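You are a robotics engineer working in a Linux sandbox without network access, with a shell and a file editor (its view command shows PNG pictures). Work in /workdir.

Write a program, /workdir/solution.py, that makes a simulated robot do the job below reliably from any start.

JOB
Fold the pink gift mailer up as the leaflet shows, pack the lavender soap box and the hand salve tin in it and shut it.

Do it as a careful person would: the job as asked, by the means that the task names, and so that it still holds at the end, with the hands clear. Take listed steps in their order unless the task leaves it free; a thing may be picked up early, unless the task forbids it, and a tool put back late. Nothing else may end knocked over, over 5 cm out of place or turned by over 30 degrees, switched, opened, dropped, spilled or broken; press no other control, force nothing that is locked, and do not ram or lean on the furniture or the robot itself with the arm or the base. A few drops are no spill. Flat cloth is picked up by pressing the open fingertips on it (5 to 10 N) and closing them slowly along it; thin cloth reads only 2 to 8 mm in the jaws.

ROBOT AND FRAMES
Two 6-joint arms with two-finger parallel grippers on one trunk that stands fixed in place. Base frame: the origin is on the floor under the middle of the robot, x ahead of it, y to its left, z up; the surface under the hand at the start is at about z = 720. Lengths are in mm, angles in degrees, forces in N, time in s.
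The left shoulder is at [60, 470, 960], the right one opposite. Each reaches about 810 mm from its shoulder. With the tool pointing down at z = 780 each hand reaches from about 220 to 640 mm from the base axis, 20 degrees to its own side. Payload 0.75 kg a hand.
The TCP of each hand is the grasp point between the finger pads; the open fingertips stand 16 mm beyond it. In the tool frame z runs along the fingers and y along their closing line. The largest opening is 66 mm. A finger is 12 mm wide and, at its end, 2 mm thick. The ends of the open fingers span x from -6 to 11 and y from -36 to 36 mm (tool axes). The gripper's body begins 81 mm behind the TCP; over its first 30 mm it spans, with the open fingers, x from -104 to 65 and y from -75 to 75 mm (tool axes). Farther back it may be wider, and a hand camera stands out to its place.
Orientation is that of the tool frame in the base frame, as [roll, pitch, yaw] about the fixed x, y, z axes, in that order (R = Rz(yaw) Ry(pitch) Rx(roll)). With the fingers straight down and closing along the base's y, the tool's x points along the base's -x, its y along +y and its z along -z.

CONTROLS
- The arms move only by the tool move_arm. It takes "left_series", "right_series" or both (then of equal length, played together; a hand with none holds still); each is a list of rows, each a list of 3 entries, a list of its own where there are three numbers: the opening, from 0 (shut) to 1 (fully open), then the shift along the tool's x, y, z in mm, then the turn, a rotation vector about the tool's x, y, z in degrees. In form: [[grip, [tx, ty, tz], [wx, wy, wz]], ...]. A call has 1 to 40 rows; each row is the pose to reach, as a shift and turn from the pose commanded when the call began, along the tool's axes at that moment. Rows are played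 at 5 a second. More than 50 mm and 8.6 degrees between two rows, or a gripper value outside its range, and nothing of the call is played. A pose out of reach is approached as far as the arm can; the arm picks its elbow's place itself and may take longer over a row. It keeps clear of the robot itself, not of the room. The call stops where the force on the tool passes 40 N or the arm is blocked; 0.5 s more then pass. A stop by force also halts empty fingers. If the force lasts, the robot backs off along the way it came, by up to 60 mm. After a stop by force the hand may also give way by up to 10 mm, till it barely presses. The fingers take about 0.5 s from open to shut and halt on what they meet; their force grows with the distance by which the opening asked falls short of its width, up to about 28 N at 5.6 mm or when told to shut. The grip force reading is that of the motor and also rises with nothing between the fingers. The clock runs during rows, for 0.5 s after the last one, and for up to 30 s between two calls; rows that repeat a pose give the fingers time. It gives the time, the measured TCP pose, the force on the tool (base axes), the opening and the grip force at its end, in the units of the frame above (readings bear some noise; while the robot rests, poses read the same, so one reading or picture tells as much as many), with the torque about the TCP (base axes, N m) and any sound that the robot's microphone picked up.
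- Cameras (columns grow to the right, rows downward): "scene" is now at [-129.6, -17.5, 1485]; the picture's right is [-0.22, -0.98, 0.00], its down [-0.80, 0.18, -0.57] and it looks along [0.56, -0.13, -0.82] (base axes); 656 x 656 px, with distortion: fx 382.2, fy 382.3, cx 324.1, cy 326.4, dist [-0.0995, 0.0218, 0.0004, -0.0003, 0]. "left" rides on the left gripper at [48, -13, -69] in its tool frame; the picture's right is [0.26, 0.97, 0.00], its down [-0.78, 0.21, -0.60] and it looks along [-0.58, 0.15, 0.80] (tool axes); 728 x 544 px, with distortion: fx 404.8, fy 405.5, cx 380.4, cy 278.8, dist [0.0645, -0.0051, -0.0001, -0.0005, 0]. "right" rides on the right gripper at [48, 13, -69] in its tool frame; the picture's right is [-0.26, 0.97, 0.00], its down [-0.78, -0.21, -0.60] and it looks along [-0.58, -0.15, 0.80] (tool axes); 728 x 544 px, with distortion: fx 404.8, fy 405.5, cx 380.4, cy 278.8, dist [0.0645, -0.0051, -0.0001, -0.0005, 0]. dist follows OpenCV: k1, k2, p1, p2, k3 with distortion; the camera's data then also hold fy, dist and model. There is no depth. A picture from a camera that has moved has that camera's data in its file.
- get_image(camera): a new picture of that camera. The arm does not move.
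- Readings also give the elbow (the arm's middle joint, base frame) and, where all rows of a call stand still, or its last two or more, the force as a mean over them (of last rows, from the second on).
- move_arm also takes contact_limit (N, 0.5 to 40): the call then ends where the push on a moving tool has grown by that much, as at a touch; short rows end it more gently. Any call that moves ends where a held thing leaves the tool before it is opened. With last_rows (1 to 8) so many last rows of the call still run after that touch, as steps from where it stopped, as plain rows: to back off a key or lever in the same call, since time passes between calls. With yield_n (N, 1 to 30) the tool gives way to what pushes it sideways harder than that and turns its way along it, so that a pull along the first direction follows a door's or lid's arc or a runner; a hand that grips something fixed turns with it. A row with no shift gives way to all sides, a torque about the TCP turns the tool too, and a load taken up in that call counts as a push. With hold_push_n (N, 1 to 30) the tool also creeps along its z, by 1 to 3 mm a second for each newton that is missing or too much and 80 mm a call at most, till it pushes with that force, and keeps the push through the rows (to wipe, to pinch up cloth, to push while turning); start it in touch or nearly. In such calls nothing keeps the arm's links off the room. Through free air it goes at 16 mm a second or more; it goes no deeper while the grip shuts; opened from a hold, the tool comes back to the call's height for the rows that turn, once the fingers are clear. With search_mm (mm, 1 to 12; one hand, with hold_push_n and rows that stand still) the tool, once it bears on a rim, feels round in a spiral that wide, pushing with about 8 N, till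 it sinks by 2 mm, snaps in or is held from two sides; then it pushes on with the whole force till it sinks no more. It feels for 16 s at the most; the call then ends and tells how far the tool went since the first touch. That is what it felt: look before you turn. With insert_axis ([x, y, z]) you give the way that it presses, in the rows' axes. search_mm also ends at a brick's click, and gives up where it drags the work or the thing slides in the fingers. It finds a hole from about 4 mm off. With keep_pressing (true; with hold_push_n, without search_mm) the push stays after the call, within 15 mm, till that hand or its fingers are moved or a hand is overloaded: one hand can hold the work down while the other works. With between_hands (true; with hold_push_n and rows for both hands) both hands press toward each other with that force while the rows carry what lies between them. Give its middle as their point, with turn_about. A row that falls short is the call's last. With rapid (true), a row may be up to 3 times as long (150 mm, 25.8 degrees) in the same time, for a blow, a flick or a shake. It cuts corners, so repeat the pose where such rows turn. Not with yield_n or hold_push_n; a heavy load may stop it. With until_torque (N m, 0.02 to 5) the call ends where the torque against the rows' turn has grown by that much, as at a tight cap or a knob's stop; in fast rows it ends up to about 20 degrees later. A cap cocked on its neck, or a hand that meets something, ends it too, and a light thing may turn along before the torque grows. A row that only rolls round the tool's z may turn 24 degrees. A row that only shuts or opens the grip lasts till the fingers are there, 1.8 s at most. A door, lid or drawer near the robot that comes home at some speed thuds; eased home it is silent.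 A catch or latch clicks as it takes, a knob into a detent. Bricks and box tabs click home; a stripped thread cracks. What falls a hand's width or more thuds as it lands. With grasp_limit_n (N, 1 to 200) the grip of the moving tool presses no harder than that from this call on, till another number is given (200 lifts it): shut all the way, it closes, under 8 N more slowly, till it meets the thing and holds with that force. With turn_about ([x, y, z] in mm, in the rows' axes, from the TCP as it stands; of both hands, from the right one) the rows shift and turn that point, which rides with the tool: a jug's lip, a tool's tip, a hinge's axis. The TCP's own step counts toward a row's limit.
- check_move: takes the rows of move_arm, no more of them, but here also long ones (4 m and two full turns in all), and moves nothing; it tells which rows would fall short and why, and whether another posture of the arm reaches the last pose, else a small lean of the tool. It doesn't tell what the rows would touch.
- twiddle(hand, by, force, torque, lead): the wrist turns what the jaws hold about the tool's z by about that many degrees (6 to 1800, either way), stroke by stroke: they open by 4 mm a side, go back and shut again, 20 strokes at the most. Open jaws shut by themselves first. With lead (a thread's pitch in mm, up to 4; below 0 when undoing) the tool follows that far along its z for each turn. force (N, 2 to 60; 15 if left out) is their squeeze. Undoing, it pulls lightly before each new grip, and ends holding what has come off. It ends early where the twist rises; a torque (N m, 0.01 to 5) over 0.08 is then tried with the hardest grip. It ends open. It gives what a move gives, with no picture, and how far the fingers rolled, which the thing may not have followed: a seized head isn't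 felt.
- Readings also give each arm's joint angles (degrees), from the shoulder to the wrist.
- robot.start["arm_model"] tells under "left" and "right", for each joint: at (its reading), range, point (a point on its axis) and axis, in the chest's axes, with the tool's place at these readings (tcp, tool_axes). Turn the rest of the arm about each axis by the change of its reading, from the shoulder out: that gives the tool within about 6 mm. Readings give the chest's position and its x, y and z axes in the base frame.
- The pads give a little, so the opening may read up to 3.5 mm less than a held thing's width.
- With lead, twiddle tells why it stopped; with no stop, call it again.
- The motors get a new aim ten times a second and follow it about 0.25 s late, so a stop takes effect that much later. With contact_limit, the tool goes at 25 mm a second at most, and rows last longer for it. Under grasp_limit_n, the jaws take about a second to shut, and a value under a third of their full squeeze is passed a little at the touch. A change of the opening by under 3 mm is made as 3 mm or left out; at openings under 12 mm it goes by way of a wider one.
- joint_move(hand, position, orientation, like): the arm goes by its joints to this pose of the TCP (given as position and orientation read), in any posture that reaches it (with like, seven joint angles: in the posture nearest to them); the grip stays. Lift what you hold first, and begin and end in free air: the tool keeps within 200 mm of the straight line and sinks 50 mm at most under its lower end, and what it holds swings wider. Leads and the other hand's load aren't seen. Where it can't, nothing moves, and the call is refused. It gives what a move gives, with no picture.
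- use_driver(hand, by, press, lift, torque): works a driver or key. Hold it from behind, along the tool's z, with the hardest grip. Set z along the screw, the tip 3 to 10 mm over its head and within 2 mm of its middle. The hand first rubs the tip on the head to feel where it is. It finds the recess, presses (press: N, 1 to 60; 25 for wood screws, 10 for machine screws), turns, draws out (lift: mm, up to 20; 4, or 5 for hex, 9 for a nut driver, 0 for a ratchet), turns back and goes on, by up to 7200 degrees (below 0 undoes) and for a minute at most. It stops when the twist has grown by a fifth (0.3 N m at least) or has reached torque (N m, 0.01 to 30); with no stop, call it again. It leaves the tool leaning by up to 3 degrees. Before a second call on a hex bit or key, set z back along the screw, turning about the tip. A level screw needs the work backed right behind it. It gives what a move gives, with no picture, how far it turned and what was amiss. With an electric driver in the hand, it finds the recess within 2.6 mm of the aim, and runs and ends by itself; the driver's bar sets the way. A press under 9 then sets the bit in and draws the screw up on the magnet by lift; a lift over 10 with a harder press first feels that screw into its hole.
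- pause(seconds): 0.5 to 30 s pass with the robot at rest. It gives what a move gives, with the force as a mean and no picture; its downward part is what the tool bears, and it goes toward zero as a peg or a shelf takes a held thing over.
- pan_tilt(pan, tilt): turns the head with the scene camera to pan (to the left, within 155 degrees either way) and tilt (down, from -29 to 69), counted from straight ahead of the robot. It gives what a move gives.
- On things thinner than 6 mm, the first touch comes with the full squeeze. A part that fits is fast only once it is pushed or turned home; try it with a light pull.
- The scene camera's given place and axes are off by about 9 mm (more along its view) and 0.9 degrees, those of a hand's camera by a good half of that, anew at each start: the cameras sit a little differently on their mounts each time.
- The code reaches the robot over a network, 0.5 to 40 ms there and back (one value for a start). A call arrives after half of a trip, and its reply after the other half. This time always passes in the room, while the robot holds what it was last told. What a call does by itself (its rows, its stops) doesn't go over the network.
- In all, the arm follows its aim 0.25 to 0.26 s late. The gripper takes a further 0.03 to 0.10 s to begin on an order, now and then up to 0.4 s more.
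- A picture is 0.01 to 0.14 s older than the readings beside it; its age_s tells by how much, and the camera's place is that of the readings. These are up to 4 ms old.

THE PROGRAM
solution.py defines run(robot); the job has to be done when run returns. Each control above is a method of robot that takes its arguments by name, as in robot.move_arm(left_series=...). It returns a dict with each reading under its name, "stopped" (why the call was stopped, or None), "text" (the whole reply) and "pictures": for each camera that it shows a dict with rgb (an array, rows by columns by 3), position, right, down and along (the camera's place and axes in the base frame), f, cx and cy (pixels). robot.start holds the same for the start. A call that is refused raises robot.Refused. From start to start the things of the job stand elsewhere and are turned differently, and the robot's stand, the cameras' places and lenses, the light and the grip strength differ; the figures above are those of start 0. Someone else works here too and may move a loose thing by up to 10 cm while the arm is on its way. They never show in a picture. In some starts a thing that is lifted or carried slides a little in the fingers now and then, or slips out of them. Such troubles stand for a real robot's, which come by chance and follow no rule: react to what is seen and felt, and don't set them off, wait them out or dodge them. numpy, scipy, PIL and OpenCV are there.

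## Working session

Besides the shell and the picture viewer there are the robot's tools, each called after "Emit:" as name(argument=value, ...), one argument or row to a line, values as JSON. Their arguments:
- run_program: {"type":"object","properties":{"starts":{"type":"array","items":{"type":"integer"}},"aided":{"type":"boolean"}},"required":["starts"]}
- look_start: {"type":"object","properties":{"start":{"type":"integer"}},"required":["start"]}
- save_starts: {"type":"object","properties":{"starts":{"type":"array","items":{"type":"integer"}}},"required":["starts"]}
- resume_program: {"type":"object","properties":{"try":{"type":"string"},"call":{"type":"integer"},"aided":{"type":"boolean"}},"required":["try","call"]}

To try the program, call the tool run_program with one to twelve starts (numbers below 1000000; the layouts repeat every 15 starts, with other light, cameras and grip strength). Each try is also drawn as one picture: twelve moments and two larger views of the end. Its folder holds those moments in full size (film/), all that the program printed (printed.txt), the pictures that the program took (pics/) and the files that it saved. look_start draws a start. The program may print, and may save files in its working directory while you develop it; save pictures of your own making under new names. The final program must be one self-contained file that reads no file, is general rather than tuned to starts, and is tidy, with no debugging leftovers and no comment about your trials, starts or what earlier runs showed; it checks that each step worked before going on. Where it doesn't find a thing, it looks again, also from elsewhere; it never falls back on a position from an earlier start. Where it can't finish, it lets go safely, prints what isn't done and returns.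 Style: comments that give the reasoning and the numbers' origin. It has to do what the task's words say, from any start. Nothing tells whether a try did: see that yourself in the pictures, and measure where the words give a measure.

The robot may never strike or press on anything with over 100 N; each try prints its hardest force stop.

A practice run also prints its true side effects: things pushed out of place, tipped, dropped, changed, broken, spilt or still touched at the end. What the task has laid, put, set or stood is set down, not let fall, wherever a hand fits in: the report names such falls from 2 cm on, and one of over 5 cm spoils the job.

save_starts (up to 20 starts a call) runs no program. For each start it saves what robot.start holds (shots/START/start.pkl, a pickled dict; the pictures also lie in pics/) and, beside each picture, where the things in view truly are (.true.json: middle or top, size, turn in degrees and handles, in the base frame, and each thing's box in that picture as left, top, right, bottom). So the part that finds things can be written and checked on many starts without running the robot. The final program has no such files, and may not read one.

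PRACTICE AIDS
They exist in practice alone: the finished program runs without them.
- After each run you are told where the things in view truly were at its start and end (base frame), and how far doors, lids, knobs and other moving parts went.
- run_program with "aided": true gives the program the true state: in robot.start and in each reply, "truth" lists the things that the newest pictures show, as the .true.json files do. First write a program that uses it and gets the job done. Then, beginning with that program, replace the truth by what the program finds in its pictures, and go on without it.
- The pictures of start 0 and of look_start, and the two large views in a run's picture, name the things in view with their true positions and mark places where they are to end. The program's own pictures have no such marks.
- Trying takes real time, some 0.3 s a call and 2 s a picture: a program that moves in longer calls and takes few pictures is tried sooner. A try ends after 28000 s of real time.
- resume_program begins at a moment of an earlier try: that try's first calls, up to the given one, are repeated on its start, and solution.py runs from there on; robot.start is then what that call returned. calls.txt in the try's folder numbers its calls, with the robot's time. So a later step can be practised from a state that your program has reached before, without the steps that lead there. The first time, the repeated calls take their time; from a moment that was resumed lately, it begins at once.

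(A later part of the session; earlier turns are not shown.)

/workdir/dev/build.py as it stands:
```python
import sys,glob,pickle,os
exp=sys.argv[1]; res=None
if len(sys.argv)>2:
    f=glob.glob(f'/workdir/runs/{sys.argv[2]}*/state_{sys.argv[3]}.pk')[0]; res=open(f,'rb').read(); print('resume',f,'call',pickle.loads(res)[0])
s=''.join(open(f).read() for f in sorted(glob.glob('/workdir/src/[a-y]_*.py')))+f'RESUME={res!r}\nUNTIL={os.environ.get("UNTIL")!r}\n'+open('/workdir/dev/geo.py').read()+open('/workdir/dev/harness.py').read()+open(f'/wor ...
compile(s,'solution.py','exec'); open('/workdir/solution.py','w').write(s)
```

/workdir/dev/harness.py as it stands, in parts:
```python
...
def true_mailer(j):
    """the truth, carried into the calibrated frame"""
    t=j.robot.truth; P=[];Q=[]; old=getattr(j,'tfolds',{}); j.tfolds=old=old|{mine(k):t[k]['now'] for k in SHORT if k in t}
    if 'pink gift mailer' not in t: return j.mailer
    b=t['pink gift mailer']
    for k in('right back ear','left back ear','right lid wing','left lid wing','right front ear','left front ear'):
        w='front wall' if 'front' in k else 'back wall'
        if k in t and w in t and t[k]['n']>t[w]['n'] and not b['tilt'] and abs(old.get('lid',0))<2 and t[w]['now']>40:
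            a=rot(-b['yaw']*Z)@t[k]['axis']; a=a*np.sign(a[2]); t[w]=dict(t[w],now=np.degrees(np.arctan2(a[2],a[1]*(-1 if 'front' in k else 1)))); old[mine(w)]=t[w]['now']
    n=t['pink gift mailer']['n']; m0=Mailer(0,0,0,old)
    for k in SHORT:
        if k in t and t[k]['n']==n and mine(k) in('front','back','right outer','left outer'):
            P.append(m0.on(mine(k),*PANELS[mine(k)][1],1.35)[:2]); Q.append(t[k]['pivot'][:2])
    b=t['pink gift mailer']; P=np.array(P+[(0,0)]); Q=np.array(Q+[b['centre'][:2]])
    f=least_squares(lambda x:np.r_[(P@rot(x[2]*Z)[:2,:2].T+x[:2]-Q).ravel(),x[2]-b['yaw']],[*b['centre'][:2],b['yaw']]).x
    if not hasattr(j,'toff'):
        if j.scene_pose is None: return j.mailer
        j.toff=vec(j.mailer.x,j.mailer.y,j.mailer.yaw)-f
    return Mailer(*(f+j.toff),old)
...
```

```bash
cd /workdir && cat src/f_fold.py
```

```text
# ---------------------------------------------------------------- folding the walls

# Places (x, y, yaw) of the mailer at which the wrists reach what they have to: to start the back ear,
# to roll the back wall over, for the other walls, and to pack. At yaw -90 the lid points away from the robot.
NEAR = (297.0, 18.0, -90.0)
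MIDDLE = (352.0, 10.0, -95.0)
WORK = (402.0, 15.0, -90.0)
PACK = (385.0, -15.0, -90.0)
ANY_ANGLE = range(0, 101, 10)
# How a side flap's outer wall, top and inner wall rest: flat, once stood up, once rolled over, and done.
SIDE_FOLDS = [(0, 0, 0), (45, 10, 12), (51, 45, 58), (90, 90, 90)]


def spring(angle, length):
    """Torque (N mm) of a crease of this length while it is folded to this angle; it yields from 12 degrees on."""
    return 0.0138 * length * min(angle, 12 + 0.44 * (angle - 12))


def sink(R, grip):
    """How far the lowest corner of the fingers' ends lies below their middle."""
    return 6 * abs(R[2, 0]) + (grip * OPENING / 2 + 2) * abs(R[2, 1])


class Folder(Watcher):
    """Folds the walls. A crease springs back to about 0.56 of what it was folded past 12 degrees, so each is overfolded."""

    def other(self, arm):
        return self.left if arm is self.right else self.right

    def tool(self, toward_wrist, closing, camera):
        """Tool frame from directions in the mailer's frame; the camera comes on the side given."""
        m = self.mailer
        R = aim(-m.way(*toward_wrist), m.way(*closing))
        return R if R[:, 0] @ m.way(*camera) > 0 else R @ rot(180 * Z)

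    def lies_at(self, place, shift, turn):
        off = self.mailer.place - place
        return np.hypot(*off[:2]) < shift and abs(off[2]) < turn

    def press(self, arm, u, v, R, grip=0.0, force=17.0, above=60, w=CARD):
        """Holds the mailer down with the fingertips at (u, v); left to itself it slides at under 1 N."""
        spot = self.mailer.at(u, v, w + sink(R, grip))
        self.play({arm: self.reach(arm, spot + 6 * Z, R, grip, above * Z)})
        self.go(arm, (spot,), (None, None, None, -6 * Z), step=3)
        tip, A = arm.pose()
        if grip:
            # Both fingertips are to bear alike, so a slant of the line between them is taken out.
            R = rot(np.degrees(A[2, 1]) * unit(np.cross(Z, A[:, 1]))) @ R
        self.go(arm, (vec(*spot[:2], tip[2]), R, None, -force * Z), step=3)
        D(f"   press {arm.name} h {tip[2] - spot[2]:.1f} slant {66 * A[2, 1]:.1f} F {arm.force}")

    def hold_flap(self, arm):
        """Holds the mailer by the flat side wall on this hand's side; open fingers keep it from turning."""
        s = -arm.side
        self.press(arm, 153 * s, 0, self.tool((0.68 * s, 0, 0.73), (0, 1, 0), (s, 0, -1)), 1.0, 18)

    def leave_flap(self, arm):
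        self.let_go(arm, (arm.goal[0] + self.mailer.way(-arm.side, 0, 1) * 90,))

    def drag(self, place):
        """Slides the mailer under the fingertips of both hands, which press on its flat side walls."""
        m = self.mailer
        spots = {arm: vec(-135 * arm.side, -8, CARD) for arm in self.arms}
        # Near the robot the hands lean forward, so that their bodies stay clear of the deck.
        tools = {arm: attitude(arm, 25, np.interp(m.at(*spots[arm])[0], (220, 330), (30, 5)), 0) for arm in self.arms}
        for arm in self.arms:
            spots[arm][2] += sink(tools[arm], 0)
        self.play({arm: self.reach(arm, m.at(*spots[arm]) + 6 * Z, tools[arm], 0.0, vec(0, 50 * arm.side, 60))
                   for arm in self.arms})
        self.both(*[[(m.at(*spots[arm]),), (None, None, None, -10 * Z)] for arm in self.arms], step=3)
        # The fingertips slip by about a tenth of the way, and the table holds back with 3.5 N at each.
        way = 1.1 * (place - m.place)
        count = int(max(np.hypot(*way[:2]), 2.4 * abs(way[2])) / 2.5) + 1
        places = [m.moved(m.place + way * k / count) for k in range(count + 1)]
        self.play({arm: [(b.at(*spot), tools[arm], 0.0, -10 * Z + 3.5 * unit(b.at(*spot) - a.at(*spot)))
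                         for a, b in zip(places, places[1:])] for arm, spot in spots.items()})
        self.both(*[[(arm.pose()[0], None, None, -10 * Z), (None, None, None, 0), (arm.pose()[0] + 10 * Z,),
                     (arm.pose()[0] + vec(0, 100 * arm.side, 70),)] for arm in self.arms])
        self.mailer = m.moved(place)

    def bring(self, place):
        for _ in range(4):
            if self.lies_at(place, 8, 3.5):
                return
            self.drag(place)
            self.update()
        check(self.lies_at(place, 8, 3.5), "the mailer could not be slid to its place")

    def nail(self, out, lean, camera, opening=OPENING, aside=(0, 0)):
        """Tool frame that leans out over an edge, and the way from the outer fingertip to the tips' middle."""
        o = vec(*out, 0)
        R = self.tool(o * sin(lean) + Z * cos(lean) + vec(*aside, 0), o * cos(lean) - Z * sin(lean), camera)
        return R, -np.sign(R[:, 1] @ self.mailer.way(*o)) * R[:, 1] * opening / 2

    def nip(self, arm, edge, out, camera, tilt, aside=(0, 0)):
        """Starts a flat panel's crease, since no finger gets under card that lies on the table.

        One fingertip stands just behind the crease, the other squeezes the cut edge, and the hand tips back
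        on the first. The edge then stays some 8 mm off the table."""
        m = self.mailer
        o = m.way(*out, 0)
        heel, slant = m.at(*edge, CARD + 6 * np.hypot(*aside)) - OPENING * o, 0.0

        def at(lean, off=0.0, up=0.0):
            R, nail = self.nail(out, lean - slant, camera, aside=aside)
            return heel - nail + off * o + up * Z, R

        def touch(finger, *stop):
            """The height at which a fingertip is read while it bears on what lies under it."""
            arm.bearing = finger
            self.go(arm, at(*stop), (None, None, None, -6 * Z), (), step=3)
            tip, R = arm.pose()
            self.go(arm, (arm.goal[0] + 2 * Z, None, None, 0))
            return (tip + R @ finger)[2]

        self.play({arm: self.reach(arm, *at(0, 5, 8), 1.0, 50 * Z)})
        # The outer fingertip has to hang within a millimetre of the table, so both are measured by touch;
        # 11 mm out, it is clear of the tabs on a side flap's edge.
        inner = at(0)[1].T @ (heel - at(0)[0])
        on_card, on_table = touch(inner, -1, 5), touch(-inner, 5.5, 11, 3.6)
        D(f"   nip heel {on_card - heel[2]:.1f} slant {np.degrees((on_table + CARD - on_card) / OPENING):.1f}")
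        heel[2], slant = on_card, np.degrees((on_table + CARD - on_card) / OPENING)
        # At 4.5 degrees the outer fingertip hangs 5.2 mm below the inner one, which so clears the card.
        self.go(arm, at(4.5, 11, 2.5), (*at(4.5, -1, 2.5), None, -1.5 * o), (), step=3)
        arm.bearing = inner
        self.go(arm, at(2.3, -1), (None, None, None, -15 * Z - 0.5 * o), step=3)
        # 6.5 N carry the edge up by friction, and are far from buckling the card.
        self.go(arm, (None, None, 0.0), (), (), at(1.6, -1), (), (), grasp_limit_n=6.5)
        T(self, "nipped", arm)
        # The inner fingertip sticks on the card and would use up the squeeze, so the hand pushes after it with 3 N.
        self.go(arm, (*at(1, -1), None, -15 * Z - 3 * o),
                *[at(a, -1) for a in (0.3, -0.5, -2, -4, *np.arange(-8, -tilt, -6), -tilt)])
        T(self, "tilted", arm)
        held = arm.width
        self.call("pause", seconds=3)
        self.go(arm, (None, None, 1.0), (None, None, None, 0), at(-tilt, 5, 8), at(0, 7, 25), grasp_limit_n=200)
        arm.bearing = np.zeros(3)
        # With the panel between them the fingers stay over 55 mm apart.
        check(held > 55, "the fingers slid over the card's edge")

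    def ear_grasp(self, wall, under=0.0, back=0.0, ear=None):
        """Pose that holds the right back ear while the back wall is folded so far.

        The ear is bent in at first, to keep the hand off the table, and out at last, for the same reason.
        At first the hand is also rolled ahead by 11 degrees, which keeps the wrist inside its range."""
        ear = np.interp(wall, (12, 100, 155), (50, 0, -55)) if ear is None else ear
        R, t = self.mailer.folded({"back": wall, "right back ear": ear}).frame("right back ear")
        d = vec(cos(30), sin(30), 0)
        return t + R @ (vec(112, 90, CARD / 2 + under) + back * d), aim(-R @ d, R @ Z) @ rot(np.interp(wall, (12, 50), (-11, 0)) * Z)

    def start_back_ear(self):
        arm, other = self.right, self.left
        self.bring(NEAR)
        self.hold_flap(other)
        self.update()
        self.nip(arm, (144.9, 86), (1, 0), (0, -1, 0), 30, (0, -0.12))
        self.go(arm, (arm.goal[0] + vec(0, -60, 60),))
        self.leave_flap(other)
        check(self.update({"right back ear": ANY_ANGLE})["right back ear"] > 9, "the back ear still lies flat")

    def take_low_ear(self):
        """Gets hold of the right back ear; the long lid makes the flat back wall too heavy to start by its edge."""
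        arm, other = self.right, self.left
        self.bring(MIDDLE)
        mark(self, "moved")
        self.press(other, -20, 40, self.tool((-0.6, -0.1, 0.8), (0, 1, 0), (-1, 0, -1)))
        self.update()
        m, R = self.mailer, self.ear_grasp(12)[1]
        # With the fingers half open, the lower one runs along the table and under the ear's edge.
        low = m.at(112, 90, 3.5) + np.sign(R[2, 1]) * R[:, 1] * OPENING / 4
        d = m.way(cos(15), sin(15), 0)
        start = low + 45 * d
        self.bend_wrist(arm, -1)
        self.play({arm: self.reach(arm, start + 5 * Z, R, 0.5, vec(0, -30, 100))})
        self.go(arm, (start,), (start - 15 * d, None, None, -2 * d), (start - 22 * d + 4 * Z,), step=4)
        T(self, "under", arm, expect={"right back ear": 20})
        self.go(arm, (low + 5 * Z, None, None, 0), step=6)
        self.go(arm, (self.ear_grasp(4, 8)[0], None, 0.3), (*self.ear_grasp(12), 0.0), (), step=4)
        T(self, "pinched", arm, other, expect={"right back ear": 50, "back": 12})
        self.let_go(other, (other.goal[0] + m.way(-0.5, 0, 1) * 40,))
        self.hold_flap(other)
        return 12

    def take_raised_ear(self):
        """Gets hold of the right back ear where the back wall is already part of the way up."""
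        arm = self.right
        self.bring(MIDDLE)
        self.hold_flap(self.left)
        folds = self.update({"back": ANY_ANGLE, "right back ear": ANY_ANGLE})
        wall, ear = folds["back"], folds["right back ear"]
        tip, R = self.ear_grasp(wall, 0, 60, ear)
        self.bend_wrist(arm, -1)
        self.play({arm: self.reach(arm, tip, R, 0.6, vec(-30, -60, 100))})
        self.go(arm, self.ear_grasp(wall, ear=ear), (None, None, 0.0), ())
        return wall

    def raise_back(self):
        arm, other = self.right, self.left
        folds = self.update({"back": ANY_ANGLE, "right back ear": ANY_ANGLE})
        wall, ear = folds["back"], folds["right back ear"]
        if wall > 74:
            return
        if wall < 15 and ear < 9:
            self.start_back_ear()
        wall = self.take_low_ear() if wall < 15 and ear < 40 else self.take_raised_ear()
        check(arm.width > 1, "the fingers missed the back ear")
        self.go(arm, *[self.ear_grasp(a) for a in (*np.arange(wall + 8, 145, 10), 150)], step=8)
        T(self, "rolled", arm, expect={"back": 150, "right back ear": -48})
        # The ears' roots bear on the floor from 136 degrees on. Pressed on to 143, the wall comes to rest at 84.
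        self.go(arm, (None, None, None, -18 * Z), ())
        T(self, "pressed", arm, expect={"back": 150, "right back ear": -48})
        self.call("pause", seconds=12)
        self.go(arm, (None, None, None, 0), *[self.ear_grasp(a) for a in range(140, 99, -10)],
                self.ear_grasp(86, ear=5), step=10)
        self.go(arm, (None, None, 0.5), self.ear_grasp(86, 0, 60, 5), (self.ear_grasp(86, 0, 60, 5)[0] + vec(0, -60, 100),))
        self.go_home(arm)
        self.leave_flap(other)
        self.expect({"back": 85, "right back ear": -5, "left back ear": -10})
        check(self.update({"back": ANY_ANGLE})["back"] > 74, "the back wall does not stand")

    def front_push(self, angle, edge_push=0.0):
        """The stop at which the outer finger's flat inside bears on the front wall, folded to this angle."""
        m = self.mailer
        o = m.way(0, -1, 0)
        lean, opening = np.interp(angle, (90, 150), (12, 25)), np.interp(angle, (60, 100), (OPENING, 32))
        R, nail = self.nail((0, -1), lean, (-1, 0, 0), opening)
        ray, normal = o * cos(angle) + Z * sin(angle), Z * cos(angle) - o * sin(angle)
        # The fingertip reaches this far past the wall's edge, so that the edge cannot slip off it.
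        depth = np.interp(angle, (9, 45, 75), (7.5, 8, 15))
        along = o * sin(lean) + Z * cos(lean) if angle < 90 - lean else ray
        # The spot lies left of the thumb notch; it moves right as the wall rises, to stay in the wrist's range.
        edge = m.at(np.interp(angle, (15, 70), (-42, -32)), -59.1, CARD / 2) + 62.8 * ray - CARD / 2 * normal
        force = spring(angle, 180) / (62.8 - depth) * normal - edge_push * ray
        return edge - depth * along + nail, R, opening / OPENING, force

    def raise_front(self):
        arm = self.right
        wall = self.update({"front": ANY_ANGLE})["front"]
        if wall > 70:
            return
        self.bring(WORK)
        self.hold_flap(self.left)
        self.update()
        m, o = self.mailer, self.mailer.way(0, -1, 0)
        if wall < 25:
            self.nip(arm, (55, -121.9), (0, -1), (-1, 0, 0), 32)
            R, nail = self.nail((0, -1), 12, (-1, 0, 0))
            foot = m.at(-42, -121.9, 1.5) + nail
            self.go(arm, (foot + 5 * o + 20 * Z, R), (foot + 5 * o + 10 * Z,))
            self.go(arm, (foot + 4 * o,), (foot - 2 * o, None, None, -3 * o), (), step=5)
            # Low down the finger lifts the edge by friction, so it pushes 2.5 N toward the crease.
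            self.go(arm, *[self.front_push(a, np.interp(a, (20, 45), (2.5, 0))) for a in (12, 15, 20, 25, 32, 40, 48)], step=10)
            T(self, "48", arm, self.left, expect={"front": 48})
            wall = 48
        else:
            tip, R, grip, _ = self.front_push(wall)
            self.play({arm: self.reach(arm, tip + 12 * o, R, grip, 60 * Z)})
        self.go(arm, *[self.front_push(a) for a in (*np.arange(wall + 8, 140, 8), 143)], step=10)
        self.go(arm, (self.front_push(152)[0], None, None, -17 * Z), ())
        self.call("pause", seconds=10)
        T(self, "pressed", arm, expect={"front": 152})
        self.go(arm, *[(*self.front_push(a)[:3], 0) for a in (145, 130, 110, 90, 72)], (m.at(-30, -68, 100),), step=15)
        self.go(arm, (m.at(120, -60, 130),), (m.at(220, -30, 130),))
        self.leave_flap(self.left)
        self.expect({"front": 85, "right front ear": -10, "left front ear": -10})
        check(self.update({"front": ANY_ANGLE})["front"] > 70, "the front wall does not stand")

    def fold_ear(self, arm, wall):
        """Sweeps an ear in with the shut fingertips, low down, where the push does not tip its wall."""
        m, s, e = self.mailer, -arm.side, 1 if wall == "back" else -1
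        ear = f"{arm.name} {wall} ear"

        def at(angle, r, force=1.0):
            # As it follows the ear round, the hand turns away from the wall and the lid above it.
            k = np.interp(angle, (45, 135), (0, 1))
            b = k * (28 if e > 0 else -17)
            R = self.tool((s * cos(b), -sin(b), 1.25 - 0.25 * k), (s * sin(b), cos(b), -0.45 * k * (e > 0)), (-s, 0, 1))
            A, t = m.folded({ear: angle}).frame(ear)
            n = A[:, 2]
            tip = t + A @ vec(s * (89.75 + r), e * 77, 0) - n * (6 * abs(n @ R[:, 0]) + 2 * abs(n @ R[:, 1]))
            return vec(*tip[:2], TABLE + 14), R, 0.0, force * spring(angle, 58) / r * n

        out = m.way(s, 0, 0)
        start, R = at(0, 47)[:2]
        start = start + m.way(0, e, 0) * 32
        self.play({arm: self.reach(arm, start + 25 * out + 15 * Z, R, 0.0, 25 * Z)})
        # Folded to 155 degrees, the ear comes to rest at 80.
        self.go(arm, (start,), *[at(a, np.interp(a, (0, 45, 90, 155), (47, 43, 35, 42))) for a in (*range(0, 151, 15), 155)],
                step=12)
        T(self, ear, arm, expect={ear: 155})
        back = [at(a, r, 0) for a, r in ((135, 43), (115, 45), (95, 47), (75, 48))]
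        self.go(arm, *back, (back[-1][0] + 20 * out,), (back[-1][0] + 55 * out + 20 * Z,), step=15)
        self.expect({ear: 82})

    def fold_ears(self, arm):
        walls = {f"{arm.name} {wall} ear": wall for wall in ("back", "front")}
        folds = self.update()
        self.bring(WORK)
        self.hold_flap(self.other(arm))
        for ear, wall in walls.items():
            if folds[ear] < 55:
                self.update()
                self.fold_ear(arm, wall)
        self.leave_flap(self.other(arm))
        self.go(arm, (arm.goal[0] + self.mailer.way(-arm.side, 0, 1) * 60,))
        # A front ear is so small in the picture that its wall's angle has to be found along with it.
        folds = self.update({f"{arm.name} back ear": (85, -8),
                             f"front, {arm.name} front ear": [(wall, ear) for ear in (85, -8) for wall in (82, 76, 88)]})
        check(all(folds[ear] > 45 for ear in walls), f"the {arm.name} ears are not folded in")
        # A folded ear is seen edge on, so the picture tells its angle only roughly.
        self.expect(dict.fromkeys(walls, 82))

    def hold_wall(self, arm, place):
        """Takes hold of a finished side wall and draws the mailer to a place by it."""
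        s = -arm.side
        R = self.tool((0, -sin(32), cos(32)), (1, 0, 0), (0, -1, 0))
        self.play({arm: self.reach(arm, self.mailer.at(89.8 * s, 0, 38), R, 24 / OPENING, 55 * Z)})
        self.go(arm, (None, None, 0.0), (), ())
        # Outer wall, ear and inner wall together read 8 mm.
        check(5 < arm.width < 12, f"the fingers missed the {arm.name} wall")
        self.update()
        m, to = self.mailer, self.mailer.moved(place)
        turn = to.R @ m.R.T
        self.go(arm, (to.at(0, 0) + turn @ (arm.goal[0] - m.at(0, 0)), turn @ arm.goal[1]), (None, None, None, -5 * Z),
                step=10, turn=3)
        self.mailer = to

    def hold_left_ear(self, wall):
        """Pinches a folded ear and presses it down, which stands its wall upright."""
        arm, m = self.left, self.mailer
        # The back ear is held swung out by 20 degrees, which keeps this hand 60 mm away from the other one.
        v, swung, lean, grip = (32, 20, 48, 0.5) if wall == "back" else (-30, 0, 15, 0.7)
        R = self.tool((-sin(lean) * sin(swung), -sin(lean) * cos(swung), cos(lean)), (cos(swung), -sin(swung), 0), (0, -1, 0))
        u = -90.5 - 0.42 * swung
        self.play({arm: self.reach(arm, m.at(u, v, 48), R, grip, 55 * Z)})
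        self.go(arm, (None, None, 0.0), (), (), grasp_limit_n=6)
        self.go(arm, (m.at(u, 0.7 * v, 39), None, None, -6 * Z), (), step=4)
        T(self, "ear held", arm)
        check(arm.width > 1, f"the fingers missed the left {wall} ear")

    def unhand(self, arm, *stops):
        self.go(arm, (None, None, None, 0), (None, None, 0.45), (arm.goal[0] + 70 * Z,), *stops, grasp_limit_n=200)

    def side_stop(self, arm, u, w, lean, opening=0.0, force=(0, 0)):
        """The stop with the inner fingertip at (u, w), leaning outward; force is outward and upward."""
        s, m = -arm.side, self.mailer
        closing = vec(s * cos(lean), 0, -sin(lean))
        # Over the box the hand leans to the front as well. That keeps its body 20 mm off the lid, and keeps it
        # from pointing along the forearm, where the wrist would whirl round. The fingers stay 6 mm off the front wall.
        front = np.interp(lean, (0, 22, 38, 56), (34, 38, 36, 26)) * np.interp(u, (105, 170), (1, 0))
        up = vec(s * sin(lean), 0, cos(lean))
        R = self.tool(up * cos(front) - Y * sin(front), closing, (0, -1, 0))
        tip = m.at(*vec(s * u, 0.32 * front, w) + closing * opening / 2 + up * 6 * sin(front))
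        return tip, R, opening / OPENING, m.R @ vec(s * force[0], 0, force[1])

    def curl(self, arm, angle, r, lean):
        """The stop that holds the inner wall at this angle off the outer one, r mm from their crease.

        The outer finger stays at the outer wall, so the hand's squeeze does the folding and the box stays put."""
        u, w = 86.6 - r * sin(angle) - CARD / 2 * cos(angle), 66 - r * cos(angle)
        return self.side_stop(arm, u, w, lean, (95 - u) / cos(lean))

    def start_side(self, arm):
        """Takes a hold on the mailer with the other hand and, if the side flap still lies flat, starts it."""
        s, other, flat = -arm.side, self.other(arm), self.mailer.folds[arm.name + " outer"] < 20
        if arm is self.left:
            self.hold_wall(other, WORK)
        elif flat:
            self.bring(WORK)
            self.hold_flap(other)
        if flat:
            self.update()
            self.nip(arm, (224.1 * s, -6), (s, 0), (0, 1, 0), 30)
            self.go(arm, (arm.goal[0] + self.mailer.way(s, 0, 1) * 80,))
            self.expect({f"{arm.name} inner": 9})
        if arm is self.right:
            # Held by the far flap, the floor would lift off the table as this wall goes up.
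            if flat:
                self.let_go(other, (other.goal[0] + self.mailer.way(-0.3, 0, 1) * 100, None, 0.0))
            self.press(other, -10, -14, self.tool((-0.48, -0.07, 0.87), (0, 1, 0), (1, 0, 1)), above=90)
        # Only with the wrist bent backward do the joints' ranges last for the whole roll.
        self.bend_wrist(arm, -1)
        self.play({arm: self.swing(arm, *self.side_stop(arm, 260, 150, 45)[:3])})
        self.update()

    def raise_side(self, arm):
        """Stands the side flap up and ends astride it, with its inner wall over the ears."""
        def at(*stop):
            return self.side_stop(arm, *stop)

        name, outside = arm.name, self.mailer.way(-arm.side, 0, 0.5) * 50
        outer, top = (self.mailer.folds[f"{name} {panel}"] for panel in ("outer", "top"))
        arc = [at(93.2 + r * cos(a), r * sin(a), 50, opening, (-1, 0.4)) for a, r, opening in
               ((20, 118, 0), (32, 113, 0), (45, 104, 0), (60, 93, 0), (75, 84, 10), (88, 81, 25)) if a > min(outer, 50) - 20]
        if outer < 20:
            self.play({arm: self.reach(arm, *at(232, 8, 37)[:3], 40 * Z)})
            self.go(arm, at(230, 2, 37), at(220, 2, 37, 0, (-2.5, 0)), at(218, 10, 40, 0, (-2.5, 0.4)),
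                    at(215, 23, 45, 0, (-2, 0.4)), step=4)
            T(self, "under", arm, expect={f"{name} inner": 20, f"{name} outer": 7})
        else:
            self.play({arm: self.reach(arm, *(arc[0] if top < 30 else at(135, 88, 68, 40))[:3], outside)})
        if top < 30:
            self.go(arm, *arc, step=10)
            # Of the two creases at the top, the one that is folded farther grows the softer and takes the rest of
            # the fold. It has to be the outer one, so the fingertip pushes 6 mm from the inner, where it has no lever.
            self.go(arm, at(90, 80, 54, 30, (-2.5, 0)), at(86, 78, 58, 30, (-3, -3)), at(83, 74, 62, 30, (-3, -7)),
                    at(81, 70, 62, 30, (-3, -10)), (), step=4)
        else:
            # Rolled over once, the flap is a hook, and the outer finger has to right it.
            self.go(arm, at(79, 80, 68, 40, (-1.5, 0)), step=5)
        T(self, "bent", arm)
        self.go(arm, at(81, 71, 62, 30, (0, -4)), step=4)
        self.expect({f"{name} outer": 89, f"{name} top": 42, f"{name} inner": 30 if top < 30 else 70})
        T(self, "astride", arm)

    def curl_side(self, arm):
        """Folds the top down and curls the inner wall into the box, till its tabs come near the floor."""
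        # With the ears out of the way the top folds right down; 20 N are enough for a stiff one.
        self.go(arm, self.side_stop(arm, 81, 70, 62, 30, (0, -6)), self.side_stop(arm, 81, 66, 62, 30, (-3, -20)), (), step=4)
        T(self, "ridge", arm)
        self.go(arm, self.side_stop(arm, 78, 66, 56, 31),
                *[self.curl(arm, *g) for g in ((55, 30, 36), (45, 40, 22), (32, 48, 9), (22, 50, 3))], step=5, turn=5)
        T(self, "curl 22", arm, expect={f"{arm.name} outer": 90, f"{arm.name} inner": 83, f"{arm.name} top": 75})
        mark(self, "curl" + arm.name)

    def ease_back_wall(self, angle):
        """Lets the back wall lean out by an angle; the left hand holds its ear 37 mm from it."""
        self.go(self.left, (self.left.pose()[0] + 37 * sin(angle) * Z, None, None, 0), ())
        T(self, "eased", self.left)

    def lock_side(self, arm):
        """Squeezes the inner wall against the outer one and pushes it down, so that its tabs go into their slots."""
        # The side wall's top rises while the tabs cross the floor. A back wall that is drawn in past 91 degrees
        # would get under its end then, and keep it from coming down again.
        if arm is self.right and self.mailer.folds["back"] > 88.5:
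            self.ease_back_wall(self.mailer.folds["back"] - 87.5)
        self.go(arm, *[self.curl(arm, *g) for g in ((14, 46, 0), (7, 42, 0), (0, 38, 0))], step=3)
        # Once let go, a wall whose tabs are out comes back worse creased, so the fingers stay till the tabs click.
        for k, squeeze in enumerate((7, 7, 10, 5, 7)):
            if k:
                # The fingers shut again while they rise, which lifts the tabs off the floor.
                self.go(arm, (None, None, 22 / OPENING, 0), (self.curl(arm, 0, 43, 0)[0],), grasp_limit_n=200)
            self.go(arm, (self.curl(arm, 0, 35 if k else 38, 0)[0], None, 0.0), (), ())
            T(self, "squeezed", arm, expect={f"{arm.name} outer": 90, f"{arm.name} inner": 110, f"{arm.name} top": 70})
            # Outer wall, ear and inner wall read 8 or 9 mm; more means that the tabs drag on the floor.
            if arm.width > 11:
                continue
            # With a light grip the fingers slide down the wall, and drag the inner wall along.
            self.go(arm, (), (), (), grasp_limit_n=squeeze)
            self.go(arm, (None, None, None, -1.4 * squeeze * Z), (self.curl(arm, 0, 46, 0)[0],), (), step=4)
            T(self, f"slid {self.clicks} ff {self.reply[arm.name + '_finger_force']}", arm)
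            if self.clicks:
                break
            if arm is self.right and k < 2:
                self.ease_back_wall(3)
        # Should the wall spring open again, only wide open fingers let go of it without lifting the box.
        self.go(arm, (None, None, None, 0), (None, None, 1.0), (), (arm.goal[0] + self.mailer.way(-arm.side, 0, 4) * 80,),
                grasp_limit_n=200)

    def seat_side(self, arm, force):
        """Presses on the wall's top, which drives its tabs right home."""
        s, m = -arm.side, self.mailer
        # The fingers' 12 mm wide ends lie across the wall, so that they cannot slip off it.
        R = self.tool((0, -0.5, 1), (0, 1, 0), (-s, 0, 0))
        self.play({arm: self.reach(arm, m.at(88 * s, -5, 80), R, 0.0, 20 * Z)})
        self.go(arm, (m.at(88 * s, -5, 67),), (None, None, None, -force * Z), (), (), step=5)
        T(self, "seated", arm)
        self.let_go(arm, (arm.goal[0] + 50 * Z,), (arm.goal[0] + m.way(s, 0, 0.4) * 170,))
        self.go_home(arm)

    def roll_side(self, arm):
        """Rolls a side wall over the ears till its tabs click into their slots."""
        s, other, outer = -arm.side, self.other(arm), arm.name + " outer"
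        side = f"{outer}, {arm.name} top, {arm.name} inner"
        stands = self.update({side: SIDE_FOLDS})[outer] > 75
        if not stands:
            self.start_side(arm)
            self.raise_side(arm)
            self.go(other, (None, None, 0.35 * (other is self.right), 0), (other.goal[0] + 95 * Z,),
                    (self.mailer.at(-130 * s, -30, 130),))
        if arm is self.right:
            # While a wall leans out by 7 degrees or more, its ear stands too high for the side wall to go down.
            self.hold_left_ear("front")
            self.unhand(other)
            self.hold_left_ear("back")
        else:
            self.go_home(other)
        self.expect({f"{arm.name} back ear": 90, f"{arm.name} front ear": 90, "front": 88, "back": 88})
        self.update()
        self.clicks = 0
        if not stands:
            self.curl_side(arm)
            self.lock_side(arm)
        self.seat_side(arm, 15)
        # The wall stands only with its tabs in their slots, but they may be no more than half in till they click.
        if not self.clicks and self.update({side: SIDE_FOLDS[::-1]})[outer] > 75:
            self.seat_side(arm, 21)
        if arm is self.right:
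            self.unhand(other, (self.mailer.at(-250, -30, 150),))
        check(self.update({side: SIDE_FOLDS[::-1]})[outer] > 75, f"the {arm.name} wall does not stand")
        self.expect(dict.fromkeys(side.split(", "), 90))
```

```bash
cd /workdir && sed -i "s/if j.scene_pose is None: return j.mailer/if not getattr(j,'done',0): return j.mailer/" dev/harness.py && cp solution.py dev/final_prev.py && python3 dev/build.py e40
```

```text
(no output)
```

Emit:
run_program(
  starts=[100,101,102,104],
  aided=true,
)

```text
start 100: the program ran to its end; ended at 866 s after 383 calls; force stops 0; side effects: none; picture: runs/110_start100/film.png
truly, at the start (base frame, mm): pink gift mailer middle [335.0, 12.0, 721.0], turned -65.0 degrees; lavender soap box middle [337.0, -379.0, 733.0], turned -92.0 degrees; pink gift mailer inside top [338.0, 14.0, 723.0], turned -65.0 degrees; hand salve tin middle [430.0, -389.0, 732.0], turned -96.0 degrees; pink gift mailer front wall middle [253.0, -26.0, 721.0], turned to 0.0 degrees (shut 90.0, open 0.0); pink gift mailer left front ear middle [205.0, 80.0, 721.0], turned to -0.0 degrees (shut 90.0, open 0.0); pink gift mailer left outer wall middle [282.0, 126.0, 721.0], turned to -0.0 degrees (shut 90.0, open 0.0); pink gift mailer right front ear middle [303.0, -131.0, 721.0], turned to -0.0 degrees (shut 90.0, open 0.0); pink gift mailer right outer wall middle [387.0, -101.0, 721.0], turned to -0.0 degrees (shut 90.0, open 0.0); pink gift mailer back wall middle [417.0, 50.0, 721.0], turned to -0.0 degrees (shut 90.0, open 0.0); bamboo gift tray middle [382.0, -384.0, 725.0], turned -96.0 degrees; outer shower door middle [168.0, -645.0, 944.0], slid to 0.0 (shut 0.0, open 580.0); pink gift mailer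 left wall top middle [268.0, 157.0, 721.0], turned to 0.0 degrees (shut 90.0, open 0.0); pink gift mailer right wall top middle [402.0, -133.0, 721.0], turned to 0.0 degrees (shut 90.0, open 0.0); pink gift mailer left back ear middle [367.0, 155.0, 721.0], turned to 0.0 degrees (shut 90.0, open 0.0); pink gift mailer right back ear middle [464.0, -56.0, 721.0], turned to 0.0 degrees (shut 90.0, open 0.0)
truly, at the end (base frame, mm): pink gift mailer middle [378.0, -11.0, 721.0], turned -92.0 degrees; pink gift mailer inside top [382.0, -11.0, 723.0], turned -92.0 degrees; bamboo gift tray middle [382.0, -384.0, 725.0], turned -96.0 degrees; pink gift mailer right wall top middle [375.0, -101.0, 785.0], turned to 85.0 degrees (shut 90.0, open 0.0); pink gift mailer right outer wall middle [375.0, -104.0, 753.0], turned to 89.6 degrees (shut 90.0, open 0.0); pink gift mailer right front ear middle [342.0, -100.0, 752.0], turned to 89.5 degrees (shut 90.0, open 0.0); pink gift mailer right lid wing middle [375.0, -93.0, 760.0], turned to 91.0 degrees (shut 90.0, open 0.0); pink gift mailer right inner wall middle [375.0, -97.0, 754.0], turned to 94.3 degrees (shut 90.0, open 0.0); pink gift mailer left wall top middle [382.0, 79.0, 785.0], turned to 85.5 degrees (shut 90.0, open 0.0); pink gift mailer right back ear middle [407.0, -102.0, 751.0], turned to 89.5 degrees (shut 90.0, open 0.0); pink gift mailer left outer wall middle [382.0, 83.0, 753.0], turned to 89.6 degrees (shut 90.0, open 0.0); pink gift mailer left lid wing middle [381.0, 71.0, 761.0], turned to 90.8 degrees (shut 90.0, open 0.0); pink gift mailer left inner wall middle [381.0, 75.0, 754.0], turned to 93.9 degrees (shut 90.0, open 0.0); pink gift mailer left back ear middle [414.0, 78.0, 751.0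], turned to 89.5 degrees (shut 90.0, open 0.0); pink gift mailer lid middle [378.0, -11.0, 784.0], turned to 89.4 degrees (shut 90.0, open 0.0); pink gift mailer tuck flap middle [322.0, -9.0, 755.0], turned to 90.2 degrees (shut 90.0, open 0.0)
truly, parts that move: pink gift mailer front wall turns from 90 (shut) to 0 (open) degrees: 0 at the start, 0 to 149.5 on the way, 89.1 at the end; pink gift mailer left front ear turns from 90 (shut) to 0 (open) degrees: -0 at the start, -32.2 to 164.3 on the way, 89.3 at the end; pink gift mailer left outer wall turns from 90 (shut) to 0 (open) degrees: -0 at the start, -2.7 to 90.4 on the way, 89.6 at the end; pink gift mailer right front ear turns from 90 (shut) to 0 (open) degrees: -0 at the start, -32.2 to 162.9 on the way, 89.5 at the end; pink gift mailer right outer wall turns from 90 (shut) to 0 (open) degrees: -0 at the start, -0 to 90.4 on the way, 89.6 at the end; pink gift mailer back wall turns from 90 (shut) to 0 (open) degrees: -0 at the start, -0 to 142.3 on the way, 91.2 at the end; outer shower door slides from 0 (shut) to 580 (open) mm: 0 at the start, 0 to 0 on the way, -0 at the end; pink gift mailer left wall top turns from 90 (shut) to 0 (open) degrees: 0 at the start, -0.6 to 99 on the way, 85.5 at the end
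RETRY 321 the fingers missed the right wing

start 101: the program ran to its end; ended at 949 s after 417 calls; force stops 0; side effects: none; picture: runs/110_start101/film.png
truly, at the start (base frame, mm): pink gift mailer middle [308.0, -51.0, 721.0], turned -116.0 degrees; lavender soap box middle [306.0, -375.0, 733.0], turned -84.0 degrees; pink gift mailer inside top [312.0, -52.0, 723.0], turned -116.0 degrees; hand salve tin middle [399.0, -371.0, 732.0], turned -88.0 degrees; pink gift mailer front wall middle [227.0, -11.0, 721.0], turned to 0.0 degrees (shut 90.0, open 0.0); outer shower door middle [168.0, -645.0, 944.0], slid to 0.0 (shut 0.0, open 580.0); pink gift mailer left outer wall middle [362.0, 62.0, 721.0], turned to -0.0 degrees (shut 90.0, open 0.0); pink gift mailer left front ear middle [278.0, 93.0, 721.0], turned to -0.0 degrees (shut 90.0, open 0.0); pink gift mailer back wall middle [390.0, -90.0, 721.0], turned to -0.0 degrees (shut 90.0, open 0.0); pink gift mailer left wall top middle [378.0, 93.0, 721.0], turned to 0.0 degrees (shut 90.0, open 0.0); pink gift mailer right outer wall middle [254.0, -163.0, 721.0], turned to -0.0 degrees (shut 90.0, open 0.0); pink gift mailer left back ear middle [439.0, 15.0, 721.0], turned to 0.0 degrees (shut 90.0, open 0.0); pink gift mailer left inner wall middle [392.0, 124.0, 721.0], turned to 0.0 degrees (shut 90.0, open 0.0); pink gift mailer right wall top middle [238.0, -195.0, 721.0], turned to 0.0 degrees (shut 90.0, open 0.0); pink gift mailer right back ear middle [338.0, -194.0, 721.0], turned to 0.0 degrees (shut 90.0, open 0.0); pink gift mailer lid middle [470.0, -129.0, 721.0], turned to -0.0 degrees (shut 90.0, open 0.0)
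truly, at the end (base frame, mm): pink gift mailer middle [383.0, -15.0, 721.0], turned -88.0 degrees; pink gift mailer inside top [387.0, -15.0, 723.0], turned -88.0 degrees; hand salve tin middle [389.0, -45.0, 731.0], turned -56.0 degrees; bamboo gift tray middle [351.0, -373.0, 725.0], turned -88.0 degrees; pink gift mailer right wall top middle [386.0, -105.0, 785.0], turned to 83.6 degrees (shut 90.0, open 0.0); pink gift mailer right front ear middle [353.0, -106.0, 752.0], turned to 89.5 degrees (shut 90.0, open 0.0); pink gift mailer right outer wall middle [387.0, -108.0, 753.0], turned to 89.6 degrees (shut 90.0, open 0.0); pink gift mailer left wall top middle [380.0, 75.0, 785.0], turned to 86.0 degrees (shut 90.0, open 0.0); pink gift mailer right lid wing middle [387.0, -97.0, 759.0], turned to 89.6 degrees (shut 90.0, open 0.0); pink gift mailer right inner wall middle [386.0, -101.0, 754.0], turned to 95.7 degrees (shut 90.0, open 0.0); pink gift mailer right back ear middle [419.0, -104.0, 751.0], turned to 89.5 degrees (shut 90.0, open 0.0); pink gift mailer left outer wall middle [380.0, 78.0, 753.0], turned to 89.6 degrees (shut 90.0, open 0.0); pink gift mailer left front ear middle [347.0, 74.0, 752.0], turned to 89.5 degrees (shut 90.0, open 0.0); pink gift mailer left inner wall middle [380.0, 71.0, 754.0], turned to 93.3 degrees (shut 90.0, open 0.0); pink gift mailer left lid wing middle [380.0, 67.0, 759.0], turned to 90.2 degrees (shut 90.0, open 0.0); pink gift mailer left back ear middle [412.0, 76.0, 751.0], turned to 89.5 degrees (shut 90.0, open 0.0)
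truly, parts that move: pink gift mailer front wall turns from 90 (shut) to 0 (open) degrees: 0 at the start, 0 to 148.6 on the way, 89.2 at the end; outer shower door slides from 0 (shut) to 580 (open) mm: 0 at the start, 0 to 0 on the way, -0 at the end; pink gift mailer left outer wall turns from 90 (shut) to 0 (open) degrees: -0 at the start, -2.9 to 90.4 on the way, 89.6 at the end; pink gift mailer left front ear turns from 90 (shut) to 0 (open) degrees: -0 at the start, -28.2 to 168.9 on the way, 89.5 at the end; pink gift mailer back wall turns from 90 (shut) to 0 (open) degrees: -0 at the start, -0 to 139.2 on the way, 91.2 at the end; pink gift mailer left wall top turns from 90 (shut) to 0 (open) degrees: 0 at the start, -0.9 to 99.3 on the way, 86 at the end; pink gift mailer right outer wall turns from 90 (shut) to 0 (open) degrees: -0 at the start, -0 to 90.7 on the way, 89.6 at the end; pink gift mailer left back ear turns from 90 (shut) to 0 (open) degrees: 0 at the start, -6.8 to 160.8 on the way, 89.5 at the end
RETRY 327 the fingers missed the right wing
RETRY 361 the fingers missed the left wing

start 102: the program ran to its end; ended at 808 s after 357 calls; force stops 0; side effects: none; picture: runs/110_start102/film.png
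truly, at the start (base frame, mm): pink gift mailer middle [321.0, -16.0, 721.0], turned -89.0 degrees; lavender soap box middle [329.0, -363.0, 733.0], turned -86.0 degrees; pink gift mailer inside top [325.0, -16.0, 723.0], turned -89.0 degrees; hand salve tin middle [422.0, -363.0, 732.0], turned -90.0 degrees; pink gift mailer front wall middle [231.0, -18.0, 721.0], turned to 0.0 degrees (shut 90.0, open 0.0); pink gift mailer right front ear middle [233.0, -134.0, 721.0], turned to -0.0 degrees (shut 90.0, open 0.0); pink gift mailer right outer wall middle [322.0, -141.0, 721.0], turned to -0.0 degrees (shut 90.0, open 0.0); pink gift mailer back wall middle [411.0, -15.0, 721.0], turned to -0.0 degrees (shut 90.0, open 0.0); pink gift mailer left front ear middle [230.0, 99.0, 721.0], turned to -0.0 degrees (shut 90.0, open 0.0); pink gift mailer left outer wall middle [319.0, 109.0, 721.0], turned to -0.0 degrees (shut 90.0, open 0.0); pink gift mailer right wall top middle [323.0, -176.0, 721.0], turned to 0.0 degrees (shut 90.0, open 0.0); pink gift mailer right back ear middle [411.0, -131.0, 721.0], turned to 0.0 degrees (shut 90.0, open 0.0); pink gift mailer left wall top middle [319.0, 144.0, 721.0], turned to 0.0 degrees (shut 90.0, open 0.0); pink gift mailer left back ear middle [408.0, 101.0, 721.0], turned to 0.0 degrees (shut 90.0, open 0.0); pink gift mailer right inner wall middle [323.0, -210.0, 721.0], turned to 0.0 degrees (shut 90.0, open 0.0); pink gift mailer left inner wall middle [318.0, 178.0, 721.0], turned to 0.0 degrees (shut 90.0, open 0.0)
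truly, at the end (base frame, mm): pink gift mailer middle [383.0, -19.0, 721.0], turned -93.0 degrees; pink gift mailer inside top [387.0, -19.0, 723.0], turned -93.0 degrees; hand salve tin middle [393.0, -51.0, 731.0], turned -64.0 degrees; bamboo gift tray middle [374.0, -363.0, 725.0], turned -90.0 degrees; pink gift mailer right wall top middle [378.0, -109.0, 785.0], turned to 84.8 degrees (shut 90.0, open 0.0); pink gift mailer right outer wall middle [378.0, -112.0, 753.0], turned to 89.6 degrees (shut 90.0, open 0.0); pink gift mailer right front ear middle [345.0, -107.0, 752.0], turned to 89.5 degrees (shut 90.0, open 0.0); pink gift mailer right lid wing middle [378.0, -100.0, 761.0], turned to 90.7 degrees (shut 90.0, open 0.0); pink gift mailer right inner wall middle [378.0, -105.0, 754.0], turned to 94.5 degrees (shut 90.0, open 0.0); pink gift mailer right back ear middle [410.0, -110.0, 751.0], turned to 89.5 degrees (shut 90.0, open 0.0); pink gift mailer left wall top middle [387.0, 71.0, 785.0], turned to 84.8 degrees (shut 90.0, open 0.0); pink gift mailer left outer wall middle [387.0, 75.0, 753.0], turned to 89.6 degrees (shut 90.0, open 0.0); pink gift mailer left lid wing middle [386.0, 63.0, 761.0], turned to 90.5 degrees (shut 90.0, open 0.0); pink gift mailer left inner wall middle [387.0, 68.0, 754.0], turned to 94.5 degrees (shut 90.0, open 0.0); pink gift mailer left back ear middle [419.0, 70.0, 751.0], turned to 89.5 degrees (shut 90.0, open 0.0); pink gift mailer lid middle [383.0, -19.0, 784.0], turned to 88.8 degrees (shut 90.0, open 0.0)
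truly, parts that move: pink gift mailer front wall turns from 90 (shut) to 0 (open) degrees: 0 at the start, 0 to 149.9 on the way, 89.2 at the end; pink gift mailer right front ear turns from 90 (shut) to 0 (open) degrees: -0 at the start, -33.8 to 162 on the way, 89.5 at the end; pink gift mailer right outer wall turns from 90 (shut) to 0 (open) degrees: -0 at the start, -0 to 90.7 on the way, 89.6 at the end; pink gift mailer back wall turns from 90 (shut) to 0 (open) degrees: -0 at the start, -0 to 142.8 on the way, 91.2 at the end; pink gift mailer left front ear turns from 90 (shut) to 0 (open) degrees: -0 at the start, -33.8 to 165.7 on the way, 89.5 at the end; pink gift mailer left outer wall turns from 90 (shut) to 0 (open) degrees: -0 at the start, -3.7 to 90.4 on the way, 89.6 at the end; pink gift mailer right wall top turns from 90 (shut) to 0 (open) degrees: 0 at the start, -0.1 to 99.1 on the way, 84.8 at the end; pink gift mailer right back ear turns from 90 (shut) to 0 (open) degrees: 0 at the start, -46.1 to 155.3 on the way, 89.5 at the end

start 104: the program ran to its end; ended at 832 s after 367 calls; force stops 0; side effects: none; picture: runs/110_start104/film.png
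truly, at the start (base frame, mm): pink gift mailer middle [345.0, -11.0, 721.0], turned -117.0 degrees; lavender soap box middle [314.0, -383.0, 733.0], turned -86.0 degrees; pink gift mailer inside top [349.0, -12.0, 723.0], turned -117.0 degrees; hand salve tin middle [407.0, -383.0, 732.0], turned -90.0 degrees; bamboo gift tray middle [359.0, -383.0, 725.0], turned -90.0 degrees; outer shower door middle [168.0, -645.0, 944.0], slid to 0.0 (shut 0.0, open 580.0); pink gift mailer front wall middle [265.0, 31.0, 721.0], turned to 0.0 degrees (shut 90.0, open 0.0); pink gift mailer right front ear middle [213.0, -73.0, 721.0], turned to -0.0 degrees (shut 90.0, open 0.0); pink gift mailer left front ear middle [319.0, 134.0, 721.0], turned to -0.0 degrees (shut 90.0, open 0.0); pink gift mailer right outer wall middle [288.0, -122.0, 721.0], turned to -0.0 degrees (shut 90.0, open 0.0); pink gift mailer left outer wall middle [402.0, 101.0, 721.0], turned to -0.0 degrees (shut 90.0, open 0.0); pink gift mailer back wall middle [426.0, -52.0, 721.0], turned to -0.0 degrees (shut 90.0, open 0.0); pink gift mailer right wall top middle [272.0, -153.0, 721.0], turned to 0.0 degrees (shut 90.0, open 0.0); pink gift mailer right inner wall middle [256.0, -183.0, 721.0], turned to 0.0 degrees (shut 90.0, open 0.0); pink gift mailer left wall top middle [418.0, 132.0, 721.0], turned to 0.0 degrees (shut 90.0, open 0.0); pink gift mailer right back ear middle [371.0, -155.0, 721.0], turned to 0.0 degrees (shut 90.0, open 0.0)
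truly, at the end (base frame, mm): pink gift mailer middle [388.0, -16.0, 721.0], turned -94.0 degrees; pink gift mailer inside top [392.0, -16.0, 723.0], turned -94.0 degrees; bamboo gift tray middle [359.0, -383.0, 725.0], turned -90.0 degrees; pink gift mailer right wall top middle [382.0, -106.0, 785.0], turned to 86.4 degrees (shut 90.0, open 0.0); pink gift mailer right outer wall middle [381.0, -109.0, 753.0], turned to 89.6 degrees (shut 90.0, open 0.0); pink gift mailer left wall top middle [394.0, 74.0, 785.0], turned to 85.5 degrees (shut 90.0, open 0.0); pink gift mailer right lid wing middle [382.0, -97.0, 761.0], turned to 90.7 degrees (shut 90.0, open 0.0); pink gift mailer right inner wall middle [382.0, -102.0, 754.0], turned to 93.0 degrees (shut 90.0, open 0.0); pink gift mailer left front ear middle [361.0, 77.0, 752.0], turned to 89.5 degrees (shut 90.0, open 0.0); pink gift mailer left outer wall middle [394.0, 78.0, 753.0], turned to 89.6 degrees (shut 90.0, open 0.0); pink gift mailer left lid wing middle [393.0, 66.0, 761.0], turned to 90.6 degrees (shut 90.0, open 0.0); pink gift mailer left inner wall middle [393.0, 71.0, 754.0], turned to 93.8 degrees (shut 90.0, open 0.0); pink gift mailer left back ear middle [426.0, 72.0, 751.0], turned to 89.5 degrees (shut 90.0, open 0.0); pink gift mailer lid middle [388.0, -16.0, 784.0], turned to 88.9 degrees (shut 90.0, open 0.0); pink gift mailer tuck flap middle [331.0, -12.0, 756.0], turned to 90.7 degrees (shut 90.0, open 0.0); pink gift mailer front wall middle [328.0, -12.0, 753.0], turned to 89.2 degrees (shut 90.0, open 0.0)
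truly, parts that move: outer shower door slides from 0 (shut) to 580 (open) mm: 0 at the start, 0 to 0 on the way, 0 at the end; pink gift mailer front wall turns from 90 (shut) to 0 (open) degrees: 0 at the start, 0 to 148.5 on the way, 89.2 at the end; pink gift mailer right front ear turns from 90 (shut) to 0 (open) degrees: -0 at the start, -27.9 to 160.9 on the way, 89.5 at the end; pink gift mailer left front ear turns from 90 (shut) to 0 (open) degrees: -0 at the start, -27.9 to 163.9 on the way, 89.5 at the end; pink gift mailer right outer wall turns from 90 (shut) to 0 (open) degrees: -0 at the start, -0.1 to 90.4 on the way, 89.6 at the end; pink gift mailer left outer wall turns from 90 (shut) to 0 (open) degrees: -0 at the start, -6 to 90.4 on the way, 89.6 at the end; pink gift mailer back wall turns from 90 (shut) to 0 (open) degrees: -0 at the start, -0 to 142.6 on the way, 91.2 at the end; pink gift mailer right wall top turns from 90 (shut) to 0 (open) degrees: 0 at the start, 0 to 99.4 on the way, 86.4 at the end
```

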